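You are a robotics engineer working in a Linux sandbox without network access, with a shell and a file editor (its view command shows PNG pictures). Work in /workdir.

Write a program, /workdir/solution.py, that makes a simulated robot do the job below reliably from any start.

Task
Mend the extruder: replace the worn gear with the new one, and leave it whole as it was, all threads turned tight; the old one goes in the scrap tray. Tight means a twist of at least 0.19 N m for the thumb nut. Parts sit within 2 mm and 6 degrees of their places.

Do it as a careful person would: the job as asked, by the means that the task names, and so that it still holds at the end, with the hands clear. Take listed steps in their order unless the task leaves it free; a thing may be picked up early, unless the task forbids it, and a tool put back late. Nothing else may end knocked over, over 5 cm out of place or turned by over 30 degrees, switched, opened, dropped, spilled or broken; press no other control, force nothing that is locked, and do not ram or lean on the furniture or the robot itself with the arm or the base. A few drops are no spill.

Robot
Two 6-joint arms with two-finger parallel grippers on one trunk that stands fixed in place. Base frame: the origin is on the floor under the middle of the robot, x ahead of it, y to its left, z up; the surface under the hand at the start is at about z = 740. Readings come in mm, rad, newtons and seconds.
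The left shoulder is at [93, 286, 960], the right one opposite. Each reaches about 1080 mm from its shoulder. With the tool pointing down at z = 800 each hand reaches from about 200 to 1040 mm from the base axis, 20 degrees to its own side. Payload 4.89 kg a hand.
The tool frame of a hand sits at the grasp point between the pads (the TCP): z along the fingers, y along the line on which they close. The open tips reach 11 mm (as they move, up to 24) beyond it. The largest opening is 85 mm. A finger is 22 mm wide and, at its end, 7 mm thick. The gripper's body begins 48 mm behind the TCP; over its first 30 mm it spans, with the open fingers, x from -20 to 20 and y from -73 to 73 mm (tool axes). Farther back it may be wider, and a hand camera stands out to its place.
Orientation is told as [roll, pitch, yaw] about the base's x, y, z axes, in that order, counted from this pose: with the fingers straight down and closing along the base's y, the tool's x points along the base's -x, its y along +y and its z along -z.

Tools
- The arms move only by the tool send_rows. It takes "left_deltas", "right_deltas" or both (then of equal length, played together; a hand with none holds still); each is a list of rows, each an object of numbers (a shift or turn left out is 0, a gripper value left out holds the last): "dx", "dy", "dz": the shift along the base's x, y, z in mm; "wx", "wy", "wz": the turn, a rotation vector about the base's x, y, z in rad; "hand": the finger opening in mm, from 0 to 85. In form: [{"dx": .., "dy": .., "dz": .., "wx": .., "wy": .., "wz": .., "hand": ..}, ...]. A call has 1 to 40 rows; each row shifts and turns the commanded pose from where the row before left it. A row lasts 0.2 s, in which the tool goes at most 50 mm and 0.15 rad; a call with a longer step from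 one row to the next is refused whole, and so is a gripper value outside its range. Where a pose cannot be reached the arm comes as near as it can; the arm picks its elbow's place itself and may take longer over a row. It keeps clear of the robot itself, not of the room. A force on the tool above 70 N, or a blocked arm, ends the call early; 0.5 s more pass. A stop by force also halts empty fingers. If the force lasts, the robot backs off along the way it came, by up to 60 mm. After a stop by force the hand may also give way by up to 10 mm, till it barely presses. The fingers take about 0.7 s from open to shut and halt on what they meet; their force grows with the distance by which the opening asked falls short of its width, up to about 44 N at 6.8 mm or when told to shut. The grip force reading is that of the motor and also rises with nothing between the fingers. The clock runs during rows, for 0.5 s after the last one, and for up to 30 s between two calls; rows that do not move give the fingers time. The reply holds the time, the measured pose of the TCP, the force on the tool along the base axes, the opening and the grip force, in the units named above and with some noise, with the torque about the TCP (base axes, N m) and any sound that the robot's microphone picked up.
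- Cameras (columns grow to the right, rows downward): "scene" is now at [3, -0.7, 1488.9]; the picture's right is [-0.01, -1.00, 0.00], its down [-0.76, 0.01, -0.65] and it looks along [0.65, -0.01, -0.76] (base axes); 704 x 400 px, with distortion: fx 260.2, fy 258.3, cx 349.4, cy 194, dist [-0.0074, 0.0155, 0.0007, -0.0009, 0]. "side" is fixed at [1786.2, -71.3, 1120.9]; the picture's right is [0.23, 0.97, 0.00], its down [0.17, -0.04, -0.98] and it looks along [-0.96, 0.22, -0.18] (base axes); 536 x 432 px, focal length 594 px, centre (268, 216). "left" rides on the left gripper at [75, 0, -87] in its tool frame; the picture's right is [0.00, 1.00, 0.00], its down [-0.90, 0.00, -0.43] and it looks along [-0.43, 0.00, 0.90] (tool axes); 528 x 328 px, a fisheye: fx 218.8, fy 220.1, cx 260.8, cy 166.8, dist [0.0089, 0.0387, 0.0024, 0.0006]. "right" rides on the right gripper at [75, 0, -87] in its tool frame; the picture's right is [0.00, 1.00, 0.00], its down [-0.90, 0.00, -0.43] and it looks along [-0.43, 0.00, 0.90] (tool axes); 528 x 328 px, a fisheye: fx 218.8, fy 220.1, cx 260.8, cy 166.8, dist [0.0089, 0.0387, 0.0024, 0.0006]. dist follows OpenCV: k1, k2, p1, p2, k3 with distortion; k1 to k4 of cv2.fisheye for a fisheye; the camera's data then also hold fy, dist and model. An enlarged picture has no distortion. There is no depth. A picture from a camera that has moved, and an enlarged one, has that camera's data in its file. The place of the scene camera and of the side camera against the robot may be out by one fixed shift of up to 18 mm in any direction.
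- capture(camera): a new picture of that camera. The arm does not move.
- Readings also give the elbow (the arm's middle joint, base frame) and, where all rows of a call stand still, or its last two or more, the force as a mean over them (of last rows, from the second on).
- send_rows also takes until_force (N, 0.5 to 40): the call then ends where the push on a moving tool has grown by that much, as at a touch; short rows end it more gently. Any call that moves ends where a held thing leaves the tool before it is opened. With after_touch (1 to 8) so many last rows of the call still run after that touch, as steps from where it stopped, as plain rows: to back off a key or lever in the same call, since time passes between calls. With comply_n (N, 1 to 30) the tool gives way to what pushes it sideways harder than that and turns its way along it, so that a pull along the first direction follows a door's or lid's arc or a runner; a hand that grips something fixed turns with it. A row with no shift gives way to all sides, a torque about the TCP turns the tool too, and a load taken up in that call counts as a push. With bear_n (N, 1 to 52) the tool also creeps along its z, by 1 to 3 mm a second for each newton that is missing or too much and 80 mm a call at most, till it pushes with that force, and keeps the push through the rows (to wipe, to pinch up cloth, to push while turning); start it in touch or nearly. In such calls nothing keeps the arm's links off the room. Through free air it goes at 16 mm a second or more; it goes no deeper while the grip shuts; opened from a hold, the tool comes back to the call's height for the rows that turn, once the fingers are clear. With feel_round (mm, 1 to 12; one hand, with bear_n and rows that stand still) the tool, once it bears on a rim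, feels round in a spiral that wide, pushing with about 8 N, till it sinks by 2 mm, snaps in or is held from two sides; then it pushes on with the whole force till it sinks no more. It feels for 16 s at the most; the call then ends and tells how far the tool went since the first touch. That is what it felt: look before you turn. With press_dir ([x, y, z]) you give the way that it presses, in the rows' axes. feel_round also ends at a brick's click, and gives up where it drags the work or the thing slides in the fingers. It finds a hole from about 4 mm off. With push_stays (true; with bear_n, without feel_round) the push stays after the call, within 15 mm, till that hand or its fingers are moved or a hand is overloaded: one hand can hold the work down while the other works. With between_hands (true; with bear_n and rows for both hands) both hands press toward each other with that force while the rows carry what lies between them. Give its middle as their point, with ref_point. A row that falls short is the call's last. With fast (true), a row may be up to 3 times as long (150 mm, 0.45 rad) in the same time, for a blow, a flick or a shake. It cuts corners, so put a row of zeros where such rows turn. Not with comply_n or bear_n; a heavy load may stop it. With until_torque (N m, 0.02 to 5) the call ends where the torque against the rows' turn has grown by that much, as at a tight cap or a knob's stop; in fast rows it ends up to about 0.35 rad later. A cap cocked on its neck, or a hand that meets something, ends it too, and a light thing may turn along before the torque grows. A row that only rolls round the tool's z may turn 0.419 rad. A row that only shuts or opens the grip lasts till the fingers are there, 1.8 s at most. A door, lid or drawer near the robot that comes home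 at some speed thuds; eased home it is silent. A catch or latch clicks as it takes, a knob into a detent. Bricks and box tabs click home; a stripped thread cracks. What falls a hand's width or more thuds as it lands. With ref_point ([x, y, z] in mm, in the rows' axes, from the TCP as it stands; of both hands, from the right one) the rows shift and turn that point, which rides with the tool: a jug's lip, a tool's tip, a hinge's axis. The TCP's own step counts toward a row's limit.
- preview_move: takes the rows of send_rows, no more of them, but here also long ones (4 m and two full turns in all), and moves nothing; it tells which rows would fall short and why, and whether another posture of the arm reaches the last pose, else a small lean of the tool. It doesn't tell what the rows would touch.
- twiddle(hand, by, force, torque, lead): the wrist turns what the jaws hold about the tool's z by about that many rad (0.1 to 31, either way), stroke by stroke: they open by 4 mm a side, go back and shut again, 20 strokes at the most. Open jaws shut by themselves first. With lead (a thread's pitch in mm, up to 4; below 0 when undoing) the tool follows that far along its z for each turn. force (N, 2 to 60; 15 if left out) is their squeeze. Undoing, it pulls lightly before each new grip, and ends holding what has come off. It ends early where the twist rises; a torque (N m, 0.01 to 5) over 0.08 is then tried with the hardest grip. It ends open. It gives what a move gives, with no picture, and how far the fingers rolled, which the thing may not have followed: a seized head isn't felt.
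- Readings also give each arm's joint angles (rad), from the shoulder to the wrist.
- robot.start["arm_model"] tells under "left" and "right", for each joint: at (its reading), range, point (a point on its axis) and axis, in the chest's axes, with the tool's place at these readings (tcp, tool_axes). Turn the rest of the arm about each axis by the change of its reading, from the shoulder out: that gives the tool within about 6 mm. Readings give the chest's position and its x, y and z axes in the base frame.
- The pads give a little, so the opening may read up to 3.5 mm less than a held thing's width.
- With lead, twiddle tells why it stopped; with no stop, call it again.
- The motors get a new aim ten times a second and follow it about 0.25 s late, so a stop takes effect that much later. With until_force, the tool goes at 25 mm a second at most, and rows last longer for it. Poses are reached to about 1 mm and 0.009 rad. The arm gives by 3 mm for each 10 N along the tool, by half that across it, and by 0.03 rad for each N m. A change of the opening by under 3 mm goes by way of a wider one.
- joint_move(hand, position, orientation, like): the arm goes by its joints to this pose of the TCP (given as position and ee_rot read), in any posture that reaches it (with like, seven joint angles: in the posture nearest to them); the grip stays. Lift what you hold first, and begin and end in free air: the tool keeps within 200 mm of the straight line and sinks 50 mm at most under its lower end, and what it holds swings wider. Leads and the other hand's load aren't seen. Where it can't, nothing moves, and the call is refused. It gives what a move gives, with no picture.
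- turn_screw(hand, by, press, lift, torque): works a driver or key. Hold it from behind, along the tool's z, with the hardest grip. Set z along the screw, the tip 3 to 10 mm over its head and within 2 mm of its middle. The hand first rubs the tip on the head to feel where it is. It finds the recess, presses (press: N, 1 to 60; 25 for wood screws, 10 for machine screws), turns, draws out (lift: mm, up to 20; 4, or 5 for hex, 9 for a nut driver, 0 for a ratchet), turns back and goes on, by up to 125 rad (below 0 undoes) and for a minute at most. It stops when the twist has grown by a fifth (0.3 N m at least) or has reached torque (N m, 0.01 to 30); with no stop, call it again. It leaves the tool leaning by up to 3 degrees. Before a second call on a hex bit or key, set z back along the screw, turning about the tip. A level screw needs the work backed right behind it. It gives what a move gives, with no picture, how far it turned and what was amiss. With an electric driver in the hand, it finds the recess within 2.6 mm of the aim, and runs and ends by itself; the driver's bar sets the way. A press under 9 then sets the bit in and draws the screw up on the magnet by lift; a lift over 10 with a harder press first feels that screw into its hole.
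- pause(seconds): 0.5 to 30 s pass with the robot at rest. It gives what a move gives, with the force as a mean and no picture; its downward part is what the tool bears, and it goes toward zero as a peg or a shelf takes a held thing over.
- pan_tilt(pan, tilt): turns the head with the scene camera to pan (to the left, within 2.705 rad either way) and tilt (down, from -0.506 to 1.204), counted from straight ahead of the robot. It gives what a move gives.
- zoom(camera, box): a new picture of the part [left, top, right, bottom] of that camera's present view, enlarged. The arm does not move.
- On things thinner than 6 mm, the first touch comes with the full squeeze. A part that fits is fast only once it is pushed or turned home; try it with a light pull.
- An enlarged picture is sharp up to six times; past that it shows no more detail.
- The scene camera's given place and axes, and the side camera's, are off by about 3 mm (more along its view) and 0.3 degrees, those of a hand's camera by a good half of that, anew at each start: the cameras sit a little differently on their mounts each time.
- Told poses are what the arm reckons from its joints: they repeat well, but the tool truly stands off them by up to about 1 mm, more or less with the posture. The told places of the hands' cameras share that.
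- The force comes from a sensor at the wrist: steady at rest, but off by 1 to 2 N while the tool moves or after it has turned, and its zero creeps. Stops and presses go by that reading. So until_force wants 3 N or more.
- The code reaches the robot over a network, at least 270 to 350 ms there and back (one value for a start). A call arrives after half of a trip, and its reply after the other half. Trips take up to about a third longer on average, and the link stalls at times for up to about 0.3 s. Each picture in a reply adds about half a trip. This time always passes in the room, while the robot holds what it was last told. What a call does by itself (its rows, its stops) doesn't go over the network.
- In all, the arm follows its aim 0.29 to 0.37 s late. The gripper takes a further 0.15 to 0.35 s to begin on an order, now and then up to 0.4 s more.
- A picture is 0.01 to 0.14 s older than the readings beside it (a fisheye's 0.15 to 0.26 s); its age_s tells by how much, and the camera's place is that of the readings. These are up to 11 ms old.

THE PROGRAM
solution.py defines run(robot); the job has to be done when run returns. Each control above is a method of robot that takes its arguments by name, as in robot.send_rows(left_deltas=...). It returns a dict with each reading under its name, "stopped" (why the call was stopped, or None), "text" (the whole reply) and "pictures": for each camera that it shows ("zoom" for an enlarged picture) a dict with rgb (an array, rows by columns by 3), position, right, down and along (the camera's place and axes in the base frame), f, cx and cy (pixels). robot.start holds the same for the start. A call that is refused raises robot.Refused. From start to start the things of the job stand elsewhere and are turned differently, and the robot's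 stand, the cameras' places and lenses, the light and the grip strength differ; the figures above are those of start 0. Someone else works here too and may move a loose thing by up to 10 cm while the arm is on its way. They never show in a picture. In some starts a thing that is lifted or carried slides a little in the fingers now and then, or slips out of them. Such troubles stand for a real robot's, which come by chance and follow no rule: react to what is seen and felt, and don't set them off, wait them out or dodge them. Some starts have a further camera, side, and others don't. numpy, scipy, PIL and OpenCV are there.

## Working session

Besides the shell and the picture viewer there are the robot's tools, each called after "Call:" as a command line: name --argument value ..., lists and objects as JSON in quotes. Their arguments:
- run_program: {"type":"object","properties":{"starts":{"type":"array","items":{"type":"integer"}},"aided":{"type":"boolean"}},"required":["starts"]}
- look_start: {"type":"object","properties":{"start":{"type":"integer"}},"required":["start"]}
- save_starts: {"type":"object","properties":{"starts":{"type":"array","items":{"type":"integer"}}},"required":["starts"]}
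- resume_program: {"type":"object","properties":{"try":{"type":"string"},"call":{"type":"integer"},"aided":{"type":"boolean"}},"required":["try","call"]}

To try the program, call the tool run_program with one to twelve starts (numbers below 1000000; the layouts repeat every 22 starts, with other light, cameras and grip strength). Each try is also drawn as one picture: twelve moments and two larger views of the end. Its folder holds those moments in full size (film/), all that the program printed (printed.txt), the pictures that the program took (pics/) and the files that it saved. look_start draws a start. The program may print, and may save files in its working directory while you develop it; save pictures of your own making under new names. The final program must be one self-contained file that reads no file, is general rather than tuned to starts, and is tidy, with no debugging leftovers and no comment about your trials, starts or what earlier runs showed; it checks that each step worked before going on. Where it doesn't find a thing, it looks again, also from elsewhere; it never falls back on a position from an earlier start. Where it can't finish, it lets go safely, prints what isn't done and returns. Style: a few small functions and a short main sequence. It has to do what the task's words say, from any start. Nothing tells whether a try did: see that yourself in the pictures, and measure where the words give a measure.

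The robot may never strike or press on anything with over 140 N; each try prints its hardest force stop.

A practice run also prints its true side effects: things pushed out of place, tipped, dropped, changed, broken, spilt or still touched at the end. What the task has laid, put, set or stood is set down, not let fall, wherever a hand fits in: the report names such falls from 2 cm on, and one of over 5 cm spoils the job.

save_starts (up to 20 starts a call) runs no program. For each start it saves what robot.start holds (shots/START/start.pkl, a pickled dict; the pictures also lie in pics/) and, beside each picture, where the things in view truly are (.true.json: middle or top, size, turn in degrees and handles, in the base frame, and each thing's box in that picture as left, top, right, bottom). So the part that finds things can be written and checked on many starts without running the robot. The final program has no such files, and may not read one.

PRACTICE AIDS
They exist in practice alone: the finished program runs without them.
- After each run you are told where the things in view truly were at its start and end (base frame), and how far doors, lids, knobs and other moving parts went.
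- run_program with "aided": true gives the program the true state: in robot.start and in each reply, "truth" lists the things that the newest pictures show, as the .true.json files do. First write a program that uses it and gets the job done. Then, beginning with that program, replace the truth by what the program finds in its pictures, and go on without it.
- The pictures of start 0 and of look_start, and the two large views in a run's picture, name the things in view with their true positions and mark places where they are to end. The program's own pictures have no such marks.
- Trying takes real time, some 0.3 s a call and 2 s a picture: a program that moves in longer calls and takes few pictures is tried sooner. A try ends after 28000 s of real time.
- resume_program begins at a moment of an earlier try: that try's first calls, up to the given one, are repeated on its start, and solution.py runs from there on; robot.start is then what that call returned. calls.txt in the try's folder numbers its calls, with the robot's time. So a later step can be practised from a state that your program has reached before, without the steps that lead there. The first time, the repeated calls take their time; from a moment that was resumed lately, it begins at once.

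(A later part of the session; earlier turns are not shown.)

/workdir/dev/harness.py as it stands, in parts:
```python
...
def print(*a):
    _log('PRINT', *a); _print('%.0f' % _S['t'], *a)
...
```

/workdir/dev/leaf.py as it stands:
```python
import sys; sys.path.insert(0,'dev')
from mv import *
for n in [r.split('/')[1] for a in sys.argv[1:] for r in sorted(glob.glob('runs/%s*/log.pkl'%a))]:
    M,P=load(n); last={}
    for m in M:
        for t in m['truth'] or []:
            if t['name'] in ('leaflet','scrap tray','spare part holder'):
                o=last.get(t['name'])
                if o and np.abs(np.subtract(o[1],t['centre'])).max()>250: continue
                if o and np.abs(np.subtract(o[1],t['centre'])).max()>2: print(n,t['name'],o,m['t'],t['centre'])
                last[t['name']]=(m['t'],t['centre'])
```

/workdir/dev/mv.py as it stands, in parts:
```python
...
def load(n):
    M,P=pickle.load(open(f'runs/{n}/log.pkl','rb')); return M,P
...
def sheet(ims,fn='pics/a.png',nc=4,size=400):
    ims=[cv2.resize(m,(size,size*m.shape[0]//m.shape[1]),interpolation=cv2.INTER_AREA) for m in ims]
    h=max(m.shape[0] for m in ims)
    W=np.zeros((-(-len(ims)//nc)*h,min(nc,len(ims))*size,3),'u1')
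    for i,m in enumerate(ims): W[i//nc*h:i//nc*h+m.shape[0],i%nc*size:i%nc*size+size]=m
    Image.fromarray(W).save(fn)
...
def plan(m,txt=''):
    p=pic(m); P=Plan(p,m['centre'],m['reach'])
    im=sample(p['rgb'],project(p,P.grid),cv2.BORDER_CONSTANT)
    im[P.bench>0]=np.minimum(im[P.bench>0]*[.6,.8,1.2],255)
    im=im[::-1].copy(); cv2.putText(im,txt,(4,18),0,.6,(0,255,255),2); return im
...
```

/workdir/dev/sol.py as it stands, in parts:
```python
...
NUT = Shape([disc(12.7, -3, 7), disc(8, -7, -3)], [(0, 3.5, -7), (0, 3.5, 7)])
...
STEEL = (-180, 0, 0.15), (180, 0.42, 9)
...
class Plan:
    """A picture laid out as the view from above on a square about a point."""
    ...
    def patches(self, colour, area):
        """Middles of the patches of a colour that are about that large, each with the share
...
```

Call:
run_program --starts '[179,157,176,177,178,180,183,188,190,194,195,197]' --aided true

```text
start 179: the program ran to its end; ended at 631 s after 263 calls; force stops 0; side effects: none; picture: runs/020_start179/film.png
truly, at the start (base frame, mm): new gear middle [649.0, -59.0, 758.0], turned -12.0 degrees; extruder cover middle [704.0, -53.0, 804.0], turned -135.0 degrees; thumb nut middle [734.0, -22.0, 817.0], turned -135.0 degrees; thumb nut middle [673.0, -83.0, 817.0], turned -135.0 degrees; worn gear middle [704.0, -53.0, 787.0], turned -135.0 degrees; scrap top [839.0, 45.0, 744.0], turned 151.0 degrees; spare part holder middle [697.0, -300.0, 750.0], turned -135.0 degrees; leaflet middle [915.0, -282.0, 873.0], turned -133.0 degrees
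truly, at the end (base frame, mm): new gear middle [704.0, -53.0, 787.0], turned -22.0 degrees; extruder cover middle [704.0, -53.0, 804.0], turned -135.0 degrees; thumb nut middle [734.0, -22.0, 817.0], turned 4.0 degrees; thumb nut middle [661.0, 103.0, 747.0], turned 48.0 degrees; worn gear middle [837.0, 49.0, 753.0], turned -107.0 degrees; scrap top [839.0, 45.0, 744.0], turned 151.0 degrees; spare part holder middle [697.0, -300.0, 750.0], turned -135.0 degrees
457 near thumb nut: it is no longer where it was
626 Stopped, because the near thumb nut was not found.
626 Not done: put on the near thumb nut
626 Not done: check on the worn gear

start 157: the program ran to its end; ended at 577 s after 227 calls; force stops 0; side effects: none; picture: runs/020_start157/film.png
truly, at the start (base frame, mm): new gear middle [649.0, -59.0, 758.0], turned -12.0 degrees; extruder cover middle [704.0, -53.0, 804.0], turned -135.0 degrees; thumb nut middle [734.0, -23.0, 817.0], turned -135.0 degrees; thumb nut middle [673.0, -83.0, 817.0], turned -135.0 degrees; worn gear middle [704.0, -53.0, 787.0], turned -135.0 degrees; scrap top [839.0, 45.0, 744.0], turned 151.0 degrees; spare part holder middle [697.0, -301.0, 750.0], turned -135.0 degrees; leaflet middle [915.0, -283.0, 873.0], turned -133.0 degrees
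truly, at the end (base frame, mm): new gear middle [704.0, -53.0, 787.0], turned -22.0 degrees; extruder cover middle [704.0, -53.0, 804.0], turned -135.0 degrees; thumb nut middle [734.0, -23.0, 817.0], turned 3.0 degrees; thumb nut middle [673.0, -83.0, 817.0], turned 9.0 degrees; worn gear middle [839.0, 45.0, 753.0], turned -107.0 degrees; scrap top [839.0, 45.0, 744.0], turned 151.0 degrees; spare part holder middle [697.0, -301.0, 750.0], turned -135.0 degrees
571 The extruder is mended.

start 176: the program ran to its end; ended at 580 s after 225 calls; force stops 0; side effects: none; picture: runs/020_start176/film.png
truly, at the start (base frame, mm): new gear middle [501.0, 188.0, 749.0], turned -66.0 degrees; extruder cover middle [795.0, 145.0, 804.0], turned 135.0 degrees; thumb nut middle [826.0, 115.0, 817.0], turned 135.0 degrees; thumb nut middle [765.0, 175.0, 817.0], turned 135.0 degrees; worn gear middle [795.0, 145.0, 787.0], turned 135.0 degrees; scrap top [715.0, 43.0, 744.0], turned 33.0 degrees; leaflet middle [537.0, -56.0, 873.0], turned 137.0 degrees; scrap tray middle [715.0, 43.0, 751.0], turned 33.0 degrees; spare part holder middle [548.0, 152.0, 750.0], turned 135.0 degrees
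truly, at the end (base frame, mm): new gear middle [796.0, 145.0, 787.0], turned 24.0 degrees; extruder cover middle [796.0, 145.0, 804.0], turned 135.0 degrees; thumb nut middle [826.0, 115.0, 817.0], turned -87.0 degrees; thumb nut middle [765.0, 175.0, 817.0], turned -4.0 degrees; worn gear middle [715.0, 47.0, 753.0], turned 70.0 degrees; scrap top [715.0, 43.0, 744.0], turned 33.0 degrees; green cloth middle [452.0, -664.0, 903.0], its own corners [[688.0, -681.0, 905.0], [446.0, -438.0, 903.0], [227.0, -645.0, 905.0], [468.0, -888.0, 903.0]], 100% lying open; spare part holder middle [548.0, 152.0, 750.0], turned 135.0 degrees
574 The extruder is mended.

start 177: the program ran to its end; ended at 613 s after 244 calls; force stops 0; side effects: none; picture: runs/020_start177/film.png
truly, at the start (base frame, mm): new gear middle [704.0, -11.0, 749.0], turned 80.0 degrees; extruder cover middle [831.0, 39.0, 804.0], turned 135.0 degrees; thumb nut middle [861.0, 8.0, 817.0], turned 135.0 degrees; thumb nut middle [800.0, 69.0, 817.0], turned 135.0 degrees; worn gear middle [831.0, 39.0, 787.0], turned 135.0 degrees; scrap top [869.0, -144.0, 744.0], turned 125.0 degrees; leaflet middle [614.0, -217.0, 873.0], turned 135.0 degrees; spare part holder middle [583.0, 46.0, 750.0], turned 135.0 degrees; scrap tray middle [869.0, -144.0, 751.0], turned 125.0 degrees
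truly, at the end (base frame, mm): new gear middle [714.0, 10.0, 749.0], turned 74.0 degrees; extruder cover middle [645.0, 165.0, 745.0], turned 170.0 degrees; thumb nut middle [685.0, 75.0, 747.0], turned -64.0 degrees; thumb nut middle [727.0, 143.0, 747.0], turned -55.0 degrees; worn gear middle [555.0, -173.0, 750.0], turned -4.0 degrees; scrap top [941.0, -54.0, 744.0], turned 156.0 degrees; leaflet middle [594.0, -309.0, 873.0], turned 174.0 degrees; green cloth middle [487.0, -770.0, 903.0], its own corners [[723.0, -787.0, 905.0], [482.0, -544.0, 903.0], [262.0, -751.0, 905.0], [503.0, -994.0, 903.0]], 100% lying open
278 worn gear: stopped in row 11 (left hand): the held thing left the tool; the commanded pose is now the measured one
339 worn gear: the arm fell short of its aim
395 worn gear: the arm fell short of its aim
448 worn gear: the arm fell short of its aim
608 Stopped, because the worn gear was not found.
608 Not done: scrap the worn gear
608 Not done: put on the new gear
608 Not done: put on the cover
608 Not done: put on the far thumb nut
608 Not done: put on the near thumb nut
608 Not done: check on the worn gear

start 178: the program ran to its end; ended at 671 s after 255 calls; force stops 0; side effects: none; picture: runs/020_start178/film.png
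truly, at the start (base frame, mm): new gear middle [737.0, 68.0, 749.0], turned -15.0 degrees; extruder cover middle [866.0, 145.0, 804.0], turned 135.0 degrees; thumb nut middle [897.0, 115.0, 817.0], turned 135.0 degrees; thumb nut middle [836.0, 175.0, 817.0], turned 135.0 degrees; worn gear middle [866.0, 145.0, 787.0], turned 135.0 degrees; scrap top [921.0, -73.0, 744.0], turned 109.0 degrees; leaflet middle [684.0, -146.0, 873.0], turned 135.0 degrees; spare part holder middle [619.0, 152.0, 750.0], turned 135.0 degrees
truly, at the end (base frame, mm): new gear middle [866.0, 145.0, 787.0], turned -104.0 degrees; extruder cover middle [867.0, 145.0, 804.0], turned 135.0 degrees; thumb nut middle [897.0, 115.0, 817.0], turned -120.0 degrees; thumb nut middle [836.0, 175.0, 817.0], turned -150.0 degrees; worn gear middle [921.0, -74.0, 753.0], turned 68.0 degrees; scrap top [921.0, -73.0, 744.0], turned 109.0 degrees; green cloth middle [522.0, -664.0, 903.0], its own corners [[758.0, -681.0, 905.0], [517.0, -438.0, 903.0], [297.0, -645.0, 905.0], [539.0, -888.0, 903.0]], 100% lying open; leaflet middle [684.0, -146.0, 873.0], turned 135.0 degrees
316 new gear: stopped in row 10 (left hand): the held thing left the tool; the commanded pose is now the measured one
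664 The extruder is mended.

start 180: the program ran to its end; ended at 621 s after 241 calls; force stops 0; side effects: none; picture: runs/020_start180/film.png
truly, at the start (base frame, mm): new gear middle [733.0, 92.0, 750.0], turned 128.0 degrees; extruder cover middle [866.0, 145.0, 804.0], turned 135.0 degrees; thumb nut middle [897.0, 115.0, 817.0], turned 135.0 degrees; thumb nut middle [836.0, 175.0, 817.0], turned 135.0 degrees; worn gear middle [866.0, 145.0, 787.0], turned 135.0 degrees; scrap top [861.0, 1.0, 744.0], turned 134.0 degrees; leaflet middle [650.0, -107.0, 873.0], turned 138.0 degrees; spare part holder middle [686.0, 85.0, 750.0], turned 127.0 degrees; scrap tray middle [861.0, 1.0, 751.0], turned 134.0 degrees
truly, at the end (base frame, mm): new gear middle [866.0, 145.0, 787.0], turned 113.0 degrees; extruder cover middle [866.0, 145.0, 804.0], turned 135.0 degrees; thumb nut middle [897.0, 115.0, 817.0], turned -119.0 degrees; thumb nut middle [836.0, 175.0, 817.0], turned -71.0 degrees; worn gear middle [862.0, 3.0, 753.0], turned 71.0 degrees; scrap top [861.0, 1.0, 744.0], turned 134.0 degrees; green cloth middle [522.0, -664.0, 903.0], its own corners [[758.0, -681.0, 905.0], [517.0, -438.0, 903.0], [297.0, -645.0, 905.0], [539.0, -888.0, 903.0]], 100% lying open
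615 The extruder is mended.

start 183: the program ran to its end; ended at 581 s after 227 calls; force stops 0; side effects: none; picture: runs/020_start183/film.png
truly, at the start (base frame, mm): new gear middle [712.0, -76.0, 749.0], turned -78.0 degrees; extruder cover middle [760.0, 39.0, 804.0], turned 135.0 degrees; thumb nut middle [791.0, 8.0, 817.0], turned 135.0 degrees; thumb nut middle [730.0, 69.0, 817.0], turned 135.0 degrees; worn gear middle [760.0, 39.0, 787.0], turned 135.0 degrees; scrap top [833.0, -157.0, 744.0], turned 114.0 degrees; leaflet middle [493.0, -141.0, 873.0], turned 136.0 degrees; scrap tray middle [833.0, -157.0, 751.0], turned 114.0 degrees; contour slice middle [875.0, -331.0, 745.0], turned 135.0 degrees; spare part holder middle [513.0, 46.0, 750.0], turned 135.0 degrees; contour slice middle [930.0, -276.0, 745.0], turned 135.0 degrees; leaflet middle [910.0, -582.0, 873.0], turned 135.0 degrees; contour slice middle [988.0, -217.0, 745.0], turned 135.0 degrees
truly, at the end (base frame, mm): new gear middle [760.0, 39.0, 787.0], turned -18.0 degrees; extruder cover middle [761.0, 39.0, 804.0], turned 135.0 degrees; thumb nut middle [791.0, 8.0, 817.0], turned -66.0 degrees; thumb nut middle [730.0, 69.0, 817.0], turned -46.0 degrees; worn gear middle [833.0, -158.0, 753.0], turned 61.0 degrees; scrap top [833.0, -157.0, 744.0], turned 114.0 degrees; leaflet middle [493.0, -141.0, 873.0], turned 136.0 degrees; green cloth middle [416.0, -770.0, 903.0], its own corners [[652.0, -787.0, 905.0], [411.0, -544.0, 903.0], [191.0, -751.0, 905.0], [433.0, -994.0, 903.0]], 100% lying open
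574 The extruder is mended.

start 188: the program ran to its end; ended at 608 s after 244 calls; force stops 0; side effects: none; picture: runs/020_start188/film.png
truly, at the start (base frame, mm): new gear middle [691.0, -9.0, 749.0], turned 81.0 degrees; extruder cover middle [795.0, 74.0, 804.0], turned 135.0 degrees; thumb nut middle [826.0, 44.0, 817.0], turned 135.0 degrees; thumb nut middle [765.0, 105.0, 817.0], turned 135.0 degrees; worn gear middle [795.0, 74.0, 787.0], turned 135.0 degrees; scrap top [817.0, -138.0, 744.0], turned 111.0 degrees; leaflet middle [615.0, -220.0, 873.0], turned 133.0 degrees; scrap tray middle [817.0, -138.0, 751.0], turned 111.0 degrees; spare part holder middle [548.0, 81.0, 750.0], turned 135.0 degrees; contour slice middle [911.0, -295.0, 745.0], turned 135.0 degrees; contour slice middle [966.0, -241.0, 745.0], turned 135.0 degrees
truly, at the end (base frame, mm): new gear middle [796.0, 74.0, 787.0], turned 151.0 degrees; extruder cover middle [796.0, 74.0, 804.0], turned 134.0 degrees; thumb nut middle [826.0, 44.0, 817.0], turned -115.0 degrees; thumb nut middle [765.0, 105.0, 817.0], turned -148.0 degrees; worn gear middle [819.0, -136.0, 753.0], turned 61.0 degrees; scrap top [817.0, -138.0, 744.0], turned 111.0 degrees; green cloth middle [452.0, -735.0, 903.0], its own corners [[688.0, -752.0, 905.0], [446.0, -509.0, 903.0], [227.0, -716.0, 905.0], [468.0, -959.0, 903.0]], 100% lying open; leaflet middle [615.0, -220.0, 873.0], turned 133.0 degrees
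231 cover: stopped in row 8 (left hand): the held thing left the tool; the commanded pose is now the measured one
602 The extruder is mended.

start 190: the program ran to its end; ended at 640 s after 249 calls; force stops 0; side effects: none; picture: runs/020_start190/film.png
truly, at the start (base frame, mm): new gear middle [619.0, 129.0, 749.0], turned -11.0 degrees; extruder cover middle [760.0, 39.0, 804.0], turned 135.0 degrees; thumb nut middle [791.0, 8.0, 817.0], turned 135.0 degrees; thumb nut middle [730.0, 69.0, 817.0], turned 135.0 degrees; worn gear middle [760.0, 39.0, 787.0], turned 135.0 degrees; scrap top [860.0, -143.0, 744.0], turned 110.0 degrees; leaflet middle [487.0, -153.0, 873.0], turned 136.0 degrees; contour slice middle [875.0, -331.0, 745.0], turned 135.0 degrees
truly, at the end (base frame, mm): new gear middle [760.0, 39.0, 787.0], turned 49.0 degrees; extruder cover middle [760.0, 38.0, 804.0], turned 135.0 degrees; thumb nut middle [791.0, 8.0, 817.0], turned -88.0 degrees; thumb nut middle [730.0, 69.0, 817.0], turned -36.0 degrees; worn gear middle [859.0, -144.0, 753.0], turned 53.0 degrees; scrap top [860.0, -143.0, 744.0], turned 110.0 degrees; leaflet middle [487.0, -153.0, 873.0], turned 136.0 degrees; green cloth middle [416.0, -770.0, 903.0], its own corners [[652.0, -787.0, 905.0], [411.0, -544.0, 903.0], [191.0, -751.0, 905.0], [433.0, -994.0, 903.0]], 100% lying open
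501 near thumb nut: it is no longer where it was
633 The extruder is mended.

start 194: the program ran to its end; ended at 583 s after 224 calls; force stops 0; side effects: none; picture: runs/020_start194/film.png
truly, at the start (base frame, mm): new gear middle [835.0, -95.0, 749.0], turned 129.0 degrees; extruder cover middle [795.0, 4.0, 804.0], turned 135.0 degrees; thumb nut middle [826.0, -27.0, 817.0], turned 135.0 degrees; thumb nut middle [765.0, 34.0, 817.0], turned 135.0 degrees; worn gear middle [795.0, 4.0, 787.0], turned 135.0 degrees; scrap top [730.0, -134.0, 744.0], turned -132.0 degrees; leaflet middle [587.0, -259.0, 873.0], turned 135.0 degrees; spare part holder middle [548.0, 11.0, 750.0], turned 135.0 degrees; scrap tray middle [730.0, -134.0, 751.0], turned -132.0 degrees
truly, at the end (base frame, mm): new gear middle [795.0, 4.0, 787.0], turned -151.0 degrees; extruder cover middle [796.0, 3.0, 804.0], turned 135.0 degrees; thumb nut middle [826.0, -27.0, 817.0], turned -118.0 degrees; thumb nut middle [765.0, 34.0, 817.0], turned -47.0 degrees; worn gear middle [730.0, -134.0, 753.0], turned 59.0 degrees; scrap top [730.0, -134.0, 744.0], turned -132.0 degrees; leaflet middle [587.0, -259.0, 873.0], turned 135.0 degrees; green cloth middle [452.0, -806.0, 903.0], its own corners [[687.0, -822.0, 905.0], [446.0, -579.0, 903.0], [227.0, -787.0, 905.0], [468.0, -1030.0, 903.0]], 100% lying open
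576 The extruder is mended.

start 195: the program ran to its end; ended at 665 s after 265 calls; force stops 0; side effects: none; picture: runs/020_start195/film.png
truly, at the start (base frame, mm): new gear middle [626.0, 99.0, 750.0], turned 10.0 degrees; extruder cover middle [831.0, 110.0, 804.0], turned 135.0 degrees; thumb nut middle [861.0, 79.0, 817.0], turned 135.0 degrees; thumb nut middle [800.0, 140.0, 817.0], turned 135.0 degrees; scrap top [934.0, 8.0, 744.0], turned -129.0 degrees; leaflet middle [592.0, -114.0, 873.0], turned 136.0 degrees; spare part holder middle [634.0, 47.0, 750.0], turned 140.0 degrees
truly, at the end (base frame, mm): new gear middle [831.0, 109.0, 787.0], turned -64.0 degrees; extruder cover middle [831.0, 109.0, 804.0], turned 135.0 degrees; thumb nut middle [861.0, 79.0, 817.0], turned -148.0 degrees; thumb nut middle [800.0, 140.0, 817.0], turned -24.0 degrees; worn gear middle [936.0, 10.0, 753.0], turned 73.0 degrees; scrap top [934.0, 8.0, 744.0], turned -129.0 degrees; green cloth middle [487.0, -699.0, 903.0], its own corners [[723.0, -716.0, 905.0], [482.0, -473.0, 903.0], [262.0, -681.0, 905.0], [503.0, -924.0, 903.0]], 100% lying open; leaflet middle [592.0, -114.0, 873.0], turned 136.0 degrees
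340 new gear: stopped in row 11 (left hand): the held thing left the tool; the commanded pose is now the measured one
658 The extruder is mended.

start 197: the program ran to its end; ended at 727 s after 283 calls; force stops 0; side effects: none; picture: runs/020_start197/film.png
truly, at the start (base frame, mm): new gear middle [858.0, 275.0, 749.0], turned 52.0 degrees; extruder cover middle [902.0, 180.0, 804.0], turned 135.0 degrees; thumb nut middle [932.0, 150.0, 817.0], turned 135.0 degrees; thumb nut middle [871.0, 211.0, 817.0], turned 135.0 degrees; scrap top [851.0, 70.0, 744.0], turned 46.0 degrees; leaflet middle [722.0, -111.0, 873.0], turned 133.0 degrees; spare part holder middle [654.0, 187.0, 750.0], turned 135.0 degrees; scrap tray middle [851.0, 70.0, 751.0], turned 46.0 degrees
truly, at the end (base frame, mm): new gear middle [902.0, 180.0, 787.0], turned 132.0 degrees; extruder cover middle [902.0, 180.0, 804.0], turned 135.0 degrees; thumb nut middle [932.0, 150.0, 817.0], turned -137.0 degrees; thumb nut middle [871.0, 211.0, 817.0], turned -115.0 degrees; worn gear middle [912.0, 36.0, 753.0], turned 84.0 degrees; scrap top [914.0, 33.0, 744.0], turned 52.0 degrees; green cloth middle [558.0, -629.0, 903.0], its own corners [[794.0, -645.0, 905.0], [553.0, -403.0, 903.0], [333.0, -610.0, 905.0], [574.0, -853.0, 903.0]], 100% lying open
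722 Stopped, because the worn gear was not found.
722 Not done: check on the worn gear
```

```bash
cd /workdir; python dev/lg.py 020_start179 440 640 'M[0-9]|P[0-9]|PRINT|POSE|n[0-9]+ \[' | cut -c1-130 | head -90
```

```text
 448.8 M37 NUT q 0.91 [734.04 -22.68 817.19] tilt 0.8/-74 yaw -0.1 
 448.8 POSE far nut [734.15 -22.78 817.] yaw -0.1 seat [0.19 -0.04 0.] TRUE nut [734.0 -22.0 817.0] yaw 4.0 tilt 0
 451.2 M38 NUT q 0.91 [616.42 16.55 746.69] tilt 0.6/27 yaw 0.6 
 451.2 POSE near nut [616.39 16.61 747.] yaw 1.1  TRUE nut [616.0 17.0 747.0] yaw 35.0 tilt 0
 451.2 P10
 456.8 M39 NUT q 0.09 [623.44 23.79 753.93] tilt 90.0/174 yaw -112.8 
 456.8 PRINT near nut: it is no longer where it was
 463.2 M40 NUT q 0.15 [584.26 48.02 756.34] tilt 101.1/137 yaw -42.4 
 463.2 P11
 467.6 M41 NUT q 0.53 [664.83 -70.39 765.36] tilt 99.3/131 yaw -50.3 
 471.2 M42 NUT q 0.40 [672.77 -27.35 756.12] tilt 105.0/135 yaw -44.1 
 475.6 M43 NUT q 0.44 [907.27 -172.6 756.15] tilt 90.4/-131 yaw 56.3 
 481.9 M44 NUT q 0.17 [588.35 45.86 753.18] tilt 103.3/-41 yaw 139.5 
 485.6 M45 NUT q 0.45 [658.01 -96.69 822.57] tilt 106.2/-136 yaw 45.2 
 490.6 M46 NUT q 0.38 [696.52 -113.36 826.29] tilt 77.7/-23 yaw -20.3 
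 496.4 M47 NUT q 0.95 [733.88 -22.59 817.52] tilt 0.6/-75 yaw -6.5 
 499.9 M48 NUT q 0.34 [680.72 -30.18 816.74] tilt 102.3/137 yaw -42.5 
 499.9 P12
 506.0 M49 NUT q 0.46 [658.68 -78.17 754.87] tilt 91.9/133 yaw -45.2 
 511.7 M50 NUT q 0.40 [720.12 17.38 750.93] tilt 100.6/135 yaw -46.7 
 516.4 M51 NUT q 0.36 [689.15 -270.41 755.5] tilt 87.2/-43 yaw -43.3 
 521.5 M52 NUT q 0.19 [585.47 48.13 753.07] tilt 88.5/140 yaw 139.6 
 528.9 M53 NUT q 1.04 [733.89 -22.49 817.37] tilt 0.4/-15 yaw 0.0 
 532.2 M54 NUT q 0.86 [734. -23.09 817.62] tilt 0.6/-178 yaw -5.5 
 537.5 P13
 540.6 M55 NUT q 0.35 [771.17 -27.04 755.98] tilt 102.0/-133 yaw 48.2 
 545.7 M56 NUT q 0.54 [694.64 -274.75 747.86] tilt 87.1/-43 yaw -41.3 
 552.6 M57 NUT q 1.01 [734.28 -22.41 817.77] tilt 0.5/-157 yaw -4.7 
 556.0 M58 NUT q 0.77 [734.02 -22.43 818.53] tilt 2.0/124 yaw -3.9 
 564.4 P14
 571.4 M59 NUT q 0.55 [657.48 -79.5 752.73] tilt 95.7/136 yaw -43.0 
 576.9 M60 NUT q 0.48 [769.05 -26.7 756.43] tilt 89.9/-140 yaw -157.8 
 580.4 M61 NUT q 0.40 [671.1 -29.73 755.02] tilt 104.8/135 yaw -44.8 
 586.8 P15
 589.8 M62 NUT q 0.44 [659.21 -76.23 754.35] tilt 95.1/135 yaw -44.4 
 595.2 M63 NUT q 0.49 [727.05 -10.13 748.5] tilt 100.8/134 yaw -43.8 
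 601.0 M64 NUT q 0.49 [693.65 -273.24 753.18] tilt 87.4/-42 yaw -42.7 
 608.4 P16
 613.1 M65 NUT q 0.37 [668.26 -66.09 751.81] tilt 85.7/-42 yaw -41.4 
 620.3 M66 NUT q 0.36 [935.62 -155.81 757.88] tilt 108.6/-141 yaw 40.6 
 626.2 PRINT Stopped because the near nut was not found.
 626.2 PRINT Not done: put on the near nut
 626.2 PRINT Not done: check on the worn gear
```

```bash
cd /workdir; dev/py <<'E'
M,P=load('020_start179')
ims=[]
for i in range(11,17):
    m=P[i]; p=pic(m); pl=Plan(p,m['centre'],m['reach'])
    im=plan(m,f'P{i}')[::-1].copy()
    c=lambda q:tuple(((np.array(q[:2])-pl.grid[0,0,:2])/2).astype(int).tolist())
    cv2.circle(im,c([661,103]),14,(255,0,0),1)
    for place,b in pl.patches(STEEL,NUT.area):
        cv2.circle(im,c(place),8,(0,255,0) if b>.4 else (255,255,0),1)
    ims.append(im[::-1][80:380,80:380]); 
    u,v=c([661,103]); print(i,pl.hsv[v,u],pl.hsv[v+3,u],pl.hsv[v,u+3],pl.hsv[v+15,u+15])
ims+= [pic(P[12])['rgb'],pic(P[13])['rgb']]
sheet(ims,size=480)
E
```

```text
11 [39.24  0.26  0.79] [39.24  0.26  0.81] [39.56  0.3   0.68] [45.37  0.33  1.  ]
12 [39.11  0.25  0.45] [38.81  0.23  0.46] [40.25  0.17  0.74] [42.93  0.33  0.95]
13 [39.15  0.26  0.44] [43.29  0.19  0.8 ] [42.51  0.2   0.72] [43.39  0.32  0.96]
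14 [39.6   0.23  0.5 ] [41.25  0.18  0.7 ] [42.55  0.18  0.66] [44.25  0.31  0.97]
15 [36.18  0.41  0.28] [34.8   0.25  0.55] [37.06  0.27  0.53] [43.52  0.34  0.98]
16 [36.12  0.24  0.79] [37.31  0.23  0.78] [37.82  0.26  0.7 ] [44.3   0.34  0.97]
```

View /workdir/pics/a.png

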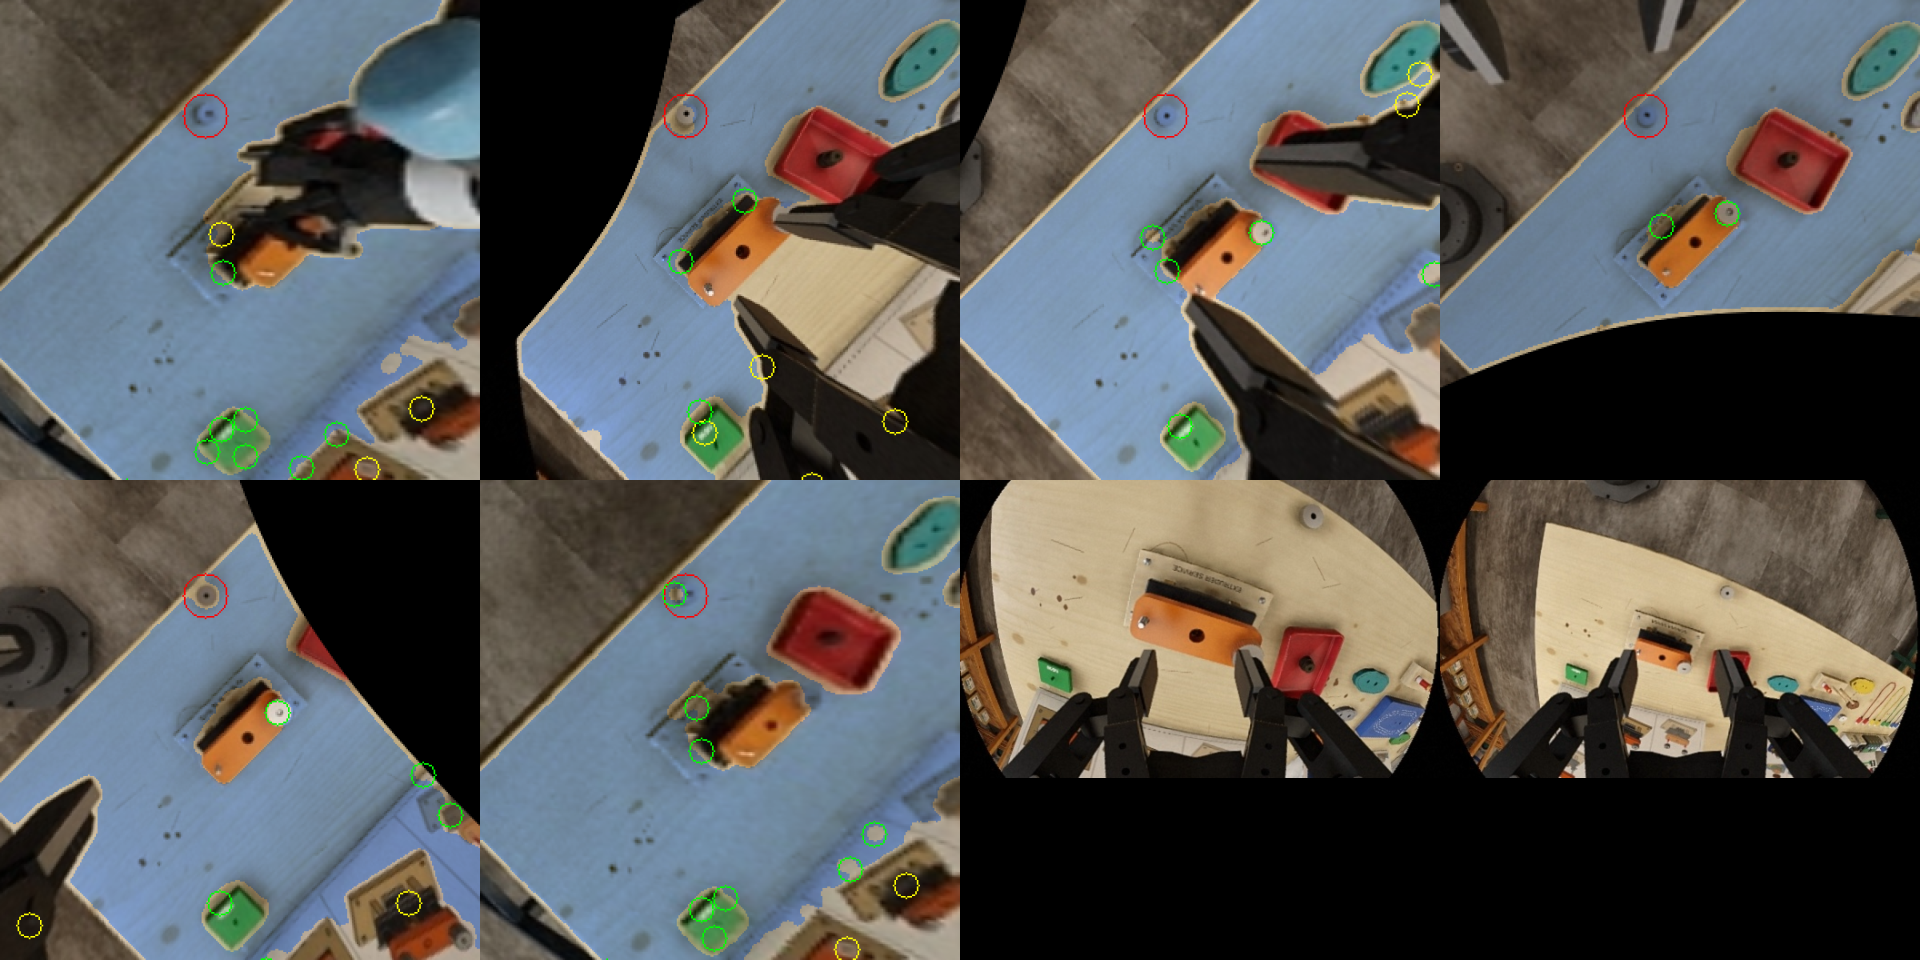

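```bash
cd /workdir; python dev/lg.py 020_start177 255 640 'M[0-9]|P[0-9]|PRINT|POSE|STOP|\|' | cut -c1-150 | head -90; python dev/leaf.py 020
```

```text
 258.9 M17 TRAY q 0.86 [944.04 -55.04 745.85] tilt 2.5/128 yaw -24.6 
 258.9 POSE scrap tray [941.6 -55. 751.] yaw -24.4 seat None TRUE scrap tray [941.0 -54.0 751.0] yaw 156.0 tilt 0
 262.2 M18 GEAR q 0.64 [830.5 38.62 787.81] tilt 0.7/21 yaw -3.6 
 262.2 POSE worn gear [830.9 38.54 787.] yaw -2.3 seat [0.07 -0.24 0.] TRUE worn gear [831.0 39.0 787.0] yaw 135.0 tilt 0
 269.1 M19 GEAR q 0.74 [830.61 38.56 787.69] tilt 0.5/42 yaw -0.4 
 269.1 POSE worn gear [830.91 38.88 787.] yaw -0.6 seat [0.08 0.1 0.] TRUE worn gear [831.0 39.0 787.0] yaw 135.0 tilt 0
 277.6 #105 n20 [852.2 20.5 868.0] [0.0 -0.098 0.56] F 0 0 0 w 7.6 g 0.1 STOP stopped in row 11 (left hand): the held thing left the tool; the command
 277.6 PRINT worn gear: stopped in row 11 (left hand): the held thing left the tool; the commanded pose is now the measured one
 286.9 M20 GEAR q 0.40 [798.9 68.59 790.96] tilt 93.5/-137 yaw 52.6 
 286.9 P7
 292.3 M21 GEAR q 0.38 [830.16 15.77 785.67] tilt 102.8/-132 yaw 48.0 
 297.9 M22 GEAR q 0.37 [800.01 60.13 789.08] tilt 89.2/114 yaw 123.2 
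 303.8 M23 GEAR q 0.38 [794.28 69.6 789.29] tilt 93.2/42 yaw -138.0 
 307.8 M24 GEAR q 0.41 [849.63 -2. 779.14] tilt 90.1/48 yaw 161.7 
 307.8 P8
 312.8 M25 GEAR q 0.75 [897.88 165.42 751.03] tilt 91.9/20 yaw -137.4 
 312.8 POSE worn gear [898.48 165.41 749.7] tilt 90.0/20 yaw 18.4  TRUE worn gear [898.0 166.0 750.0] yaw -69.0 tilt 90
 316.2 M26 TRAY q 0.88 [944.13 -54.69 746.55] tilt 1.1/122 yaw -24.5 
 316.2 POSE scrap tray [941.73 -55.22 751.] yaw -24.4 seat None TRUE scrap tray [941.0 -54.0 751.0] yaw 156.0 tilt 0
 319.8 M27 GEAR q 0.76 [897.82 165.1 750.72] tilt 92.0/21 yaw -134.2 
 319.8 POSE worn gear [898.27 165.1 749.7] tilt 90.0/20 yaw 26.4  TRUE worn gear [898.0 166.0 750.0] yaw -69.0 tilt 90
 319.8 P9
 328.8 M28 GEAR q 0.83 [898.35 165.76 749.98] tilt 89.3/21 yaw -14.4 
 328.8 POSE worn gear [898.13 165.69 749.7] tilt 90.0/21 yaw 18.4  TRUE worn gear [898.0 166.0 750.0] yaw -69.0 tilt 90
 339.1 PRINT worn gear: the arm fell short of its aim
 340.3 P10
 355.0 #140 n13 uf=4 [824.4 193.7 765.1] [-0.005 1.003 1.562] F 0 0 2 w 20.1 g 28.8 TOUCH
 369.6 M29 GEAR q 0.77 [823.13 188.54 751.09] tilt 0.4/58 yaw -1.3 
 369.6 POSE worn gear [823.84 188.52 749.] yaw -3.2  TRUE worn gear [824.0 189.0 749.0] yaw 152.0 tilt 0
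 372.8 M30 TRAY q 0.85 [944.3 -54.7 746.47] tilt 1.0/125 yaw 155.5 
 372.8 POSE scrap tray [941.81 -55.11 751.] yaw -24.4 seat None TRUE scrap tray [941.0 -54.0 751.0] yaw 156.0 tilt 0
 376.6 M31 GEAR q 0.80 [823.04 188.87 751.23] tilt 0.3/62 yaw 0.0 
 376.6 POSE worn gear [823.79 188.79 749.] yaw -3.7  TRUE worn gear [824.0 189.0 749.0] yaw 152.0 tilt 0
 376.6 P11
 382.1 M32 GEAR q 0.83 [823.98 189.09 749.45] tilt 0.5/35 yaw -5.8 
 382.1 POSE worn gear [824.25 189.05 749.] yaw -7.2  TRUE worn gear [824.0 189.0 749.0] yaw 152.0 tilt 0
 392.0 M33 TRAY q 0.82 [942.14 -54.95 749.24] tilt 0.8/-65 yaw -24.2 
 392.0 POSE scrap tray [941.7 -55.05 751.] yaw -24.3 seat None TRUE scrap tray [941.0 -54.0 751.0] yaw 156.0 tilt 0
 395.0 PRINT worn gear: the arm fell short of its aim
 396.3 P12
 406.4 #164 n13 uf=4 [473.3 45.4 776.5] y-2.44 F 0 0 1 w 15.6 g 32.5 TOUCH
 415.6 M34 GEAR q 0.77 [474.33 47.06 750.59] tilt 0.7/-125 yaw -4.4 
 415.6 POSE worn gear [473.74 46.54 749.] yaw -7.5  TRUE worn gear [474.0 46.0 749.0] yaw 26.0 tilt 0
 421.2 M35 TRAY q 0.84 [944.41 -54.7 746.] tilt 1.2/116 yaw 155.4 
 421.2 POSE scrap tray [941.73 -55.09 751.] yaw -24.5 seat None TRUE scrap tray [941.0 -54.0 751.0] yaw 156.0 tilt 0
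 425.9 M36 GEAR q 0.83 [473.43 46.4 750.89] tilt 0.7/11 yaw 2.5 
 425.9 POSE worn gear [473.79 45.86 749.] yaw -1.5  TRUE worn gear [474.0 46.0 749.0] yaw 26.0 tilt 0
 425.9 P13
 433.8 M37 GEAR q 0.80 [474.2 46.35 749.52] tilt 0.8/-122 yaw -5.4 
 433.8 POSE worn gear [473.92 46.07 749.] yaw -14.4  TRUE worn gear [474.0 46.0 749.0] yaw 26.0 tilt 0
 444.9 M38 TRAY q 0.84 [944.35 -54.91 746.27] tilt 1.3/112 yaw -24.7 
 444.9 POSE scrap tray [941.82 -55.31 751.] yaw -24.3 seat None TRUE scrap tray [941.0 -54.0 751.0] yaw 156.0 tilt 0
 448.1 PRINT worn gear: the arm fell short of its aim
 449.3 P14
 458.9 #187 n15 uf=4 [557.5 -203.5 791.5] y-2.438 F 1 6 2 w 16.0 g 26.5 TOUCH
 473.3 M39 GEAR q 0.39 [531.4 -208.36 766.95] tilt 86.6/165 yaw 170.6 
 473.3 P15
 479.9 M40 GEAR q 0.02 [547.05 -237.26 765.24] tilt 0.3/23 yaw -0.1 
 485.3 M41 GEAR q 0.42 [798.64 69.5 796.93] tilt 176.4/77 yaw 179.9 
 489.4 M42 GEAR q 0.39 [798.12 70.78 786.07] tilt 104.5/137 yaw -43.6 
 493.6 M43 GEAR q 0.42 [849.35 -1.37 780.32] tilt 89.3/48 yaw 84.1 
 499.7 M44 GEAR q 0.34 [829.74 15.21 788.] tilt 103.2/-132 yaw 48.1 
 499.7 P16
 506.2 M45 GEAR q 0.35 [599.04 92.89 753.33] tilt 91.2/-116 yaw 75.0 
 511.9 M46 GEAR q 0.28 [1022.12 -178.51 750.2] tilt 91.3/78 yaw -102.1 
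 516.9 M47 GEAR q 0.41 [881.94 -63.32 754.7] tilt 107.3/153 yaw -27.4 
 523.6 M48 GEAR q 0.23 [517.08 -230.69 759.23] tilt 105.9/-32 yaw 148.3 
 528.4 M49 GEAR q 0.38 [801.12 61.53 792.61] tilt 87.6/118 yaw 119.3 
 536.5 M50 GEAR q 0.40 [799.86 67.15 794.2] tilt 178.3/-112 yaw -179.9 
 540.7 M51 GEAR q 0.37 [844.12 -14.24 798.76] tilt 104.6/-134 yaw 43.9 
 546.5 P17
 549.8 M52 GEAR q 0.38 [859.31 -6.76 754.43] tilt 84.9/50 yaw 47.4 
 555.8 M53 GEAR q 0.45 [808.96 84.28 789.69] tilt 101.5/139 yaw -42.4 
 559.9 M54 GEAR q 0.39 [861.03 8.5 791.21] tilt 1.3/101 yaw -0.3 
 568.7 P18
 574.1 M55 GEAR q 0.34 [867.78 1.64 746.3] tilt 102.4/-137 yaw 46.1 
 581.0 P19
 588.1 M56 GEAR q 0.32 [887.25 -63.44 748.87] tilt 174.5/153 yaw 179.6 
 595.1 P20
 600.1 M57 GEAR q 0.33 [917.15 -0.66 748.56] tilt 1.1/87 yaw 0.1 
 607.8 PRINT Stopped because the worn gear was not found.
 607.8 PRINT Not done: scrap the worn gear
 607.8 PRINT Not done: put on the new gear
 607.8 PRINT Not done: put on the cover
 607.8 PRINT Not done: put on the far nut
 607.8 PRINT Not done: put on the near nut
 607.8 PRINT Not done: check on the worn gear
020_start177 scrap tray (1.3, [869.0, -144.0, 751.0]) 12.4 [941.0, -54.0, 751.0]
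020_start177 leaflet (1.3, [614.0, -217.0, 873.0]) 12.4 [708.0, -105.0, 873.0]
020_start177 spare part holder (1.3, [583.0, 46.0, 750.0]) 12.4 [593.0, 81.0, 750.0]
020_start177 leaflet (444.9, [710.0, -106.0, 873.0]) 473.3 [594.0, -309.0, 873.0]
020_start197 scrap tray (1.3, [851.0, 70.0, 751.0]) 12.2 [871.0, 68.0, 751.0]
020_start197 leaflet (1.3, [722.0, -111.0, 873.0]) 12.2 [756.0, -71.0, 873.0]
020_start197 scrap tray (342.0, [871.0, 68.0, 751.0]) 354.2 [914.0, 33.0, 751.0]
020_start197 leaflet (342.0, [756.0, -71.0, 873.0]) 354.2 [779.0, -100.0, 873.0]
```

```bash
cd /workdir; python dev/lg.py 020_start197 "see_to worn gear check" 740 'M[0-9]|P[0-9]|PRINT|POSE|STOP|\|' | cut -c1-150 | head -20; grep -n "POSE scrap" runs/020_start197/log.txt | cut -c1-150
```

```text
 591.6 M41 GEAR q 0.39 [903.22 43.64 747.01] tilt 100.6/-123 yaw 55.2 
 591.6 P13
 596.7 M42 GEAR q 0.35 [887.38 221.88 749.16] tilt 91.5/136 yaw -65.7 
 600.8 M43 GEAR q 0.28 [931.59 122.13 757.84] tilt 99.9/-124 yaw 57.6 
 606.4 M44 GEAR q 0.26 [855.32 37.79 749.97] tilt 89.4/142 yaw 144.2 
 611.8 M45 GEAR q 0.25 [914.39 177.93 775.86] tilt 1.4/-22 yaw 2.1 
 615.4 M46 GEAR q 0.30 [848.32 203.95 819.46] tilt 103.6/-141 yaw 37.8 
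 619.2 M47 GEAR q 0.29 [924.04 150.32 819.4] tilt 105.6/-139 yaw 41.0 
 625.3 M48 GEAR q 0.29 [878.06 208.89 816.06] tilt 113.0/-60 yaw 119.0 
 625.3 P14
 629.8 M49 GEAR q 0.32 [923.66 145.3 746.59] tilt 91.2/-42 yaw 130.7 
 635.6 M50 GEAR q 0.29 [960.67 146.13 748.93] tilt 107.9/129 yaw -50.8 
 641.7 M51 GEAR q 0.34 [858.97 210.26 753.12] tilt 84.3/48 yaw 44.8 
 650.0 M52 GEAR q 0.28 [854.94 43.84 751.92] tilt 86.4/-44 yaw -44.8 
 654.0 M53 GEAR q 0.31 [902.4 197.18 790.53] tilt 102.8/45 yaw -137.6 
 657.7 M54 GEAR q 0.35 [877.33 235.31 816.49] tilt 86.6/138 yaw 134.7 
 661.7 M55 GEAR q 0.29 [943.1 123.85 816.94] tilt 107.9/50 yaw -129.6 
 667.8 P15
 672.0 M56 GEAR q 0.32 [857.64 211.93 752.63] tilt 84.3/48 yaw 47.4 
 678.0 M57 GEAR q 0.36 [859.53 21.35 753.24] tilt 105.5/140 yaw -39.1 
200:  258.3   POSE scrap tray [870.87  68.14 751.  ] tilt 0.0/0 yaw 43.6 seat None TRUE scrap tray [871.0, 68.0, 751.0] yaw 44.0 tilt 0
227:  276.4   POSE scrap tray [870.94  68.39 751.  ] tilt 0.0/0 yaw 43.6 seat None TRUE scrap tray [871.0, 68.0, 751.0] yaw 44.0 tilt 0
233:  279.2   POSE scrap tray [870.5  68.6 751. ] tilt 0.0/0 yaw 43.5 seat None TRUE scrap tray [871.0, 68.0, 751.0] yaw 44.0 tilt 0
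252:  289.9   POSE scrap tray [870.84  68.28 751.  ] tilt 0.0/0 yaw 43.8 seat None TRUE scrap tray [871.0, 68.0, 751.0] yaw 44.0 tilt 0
```

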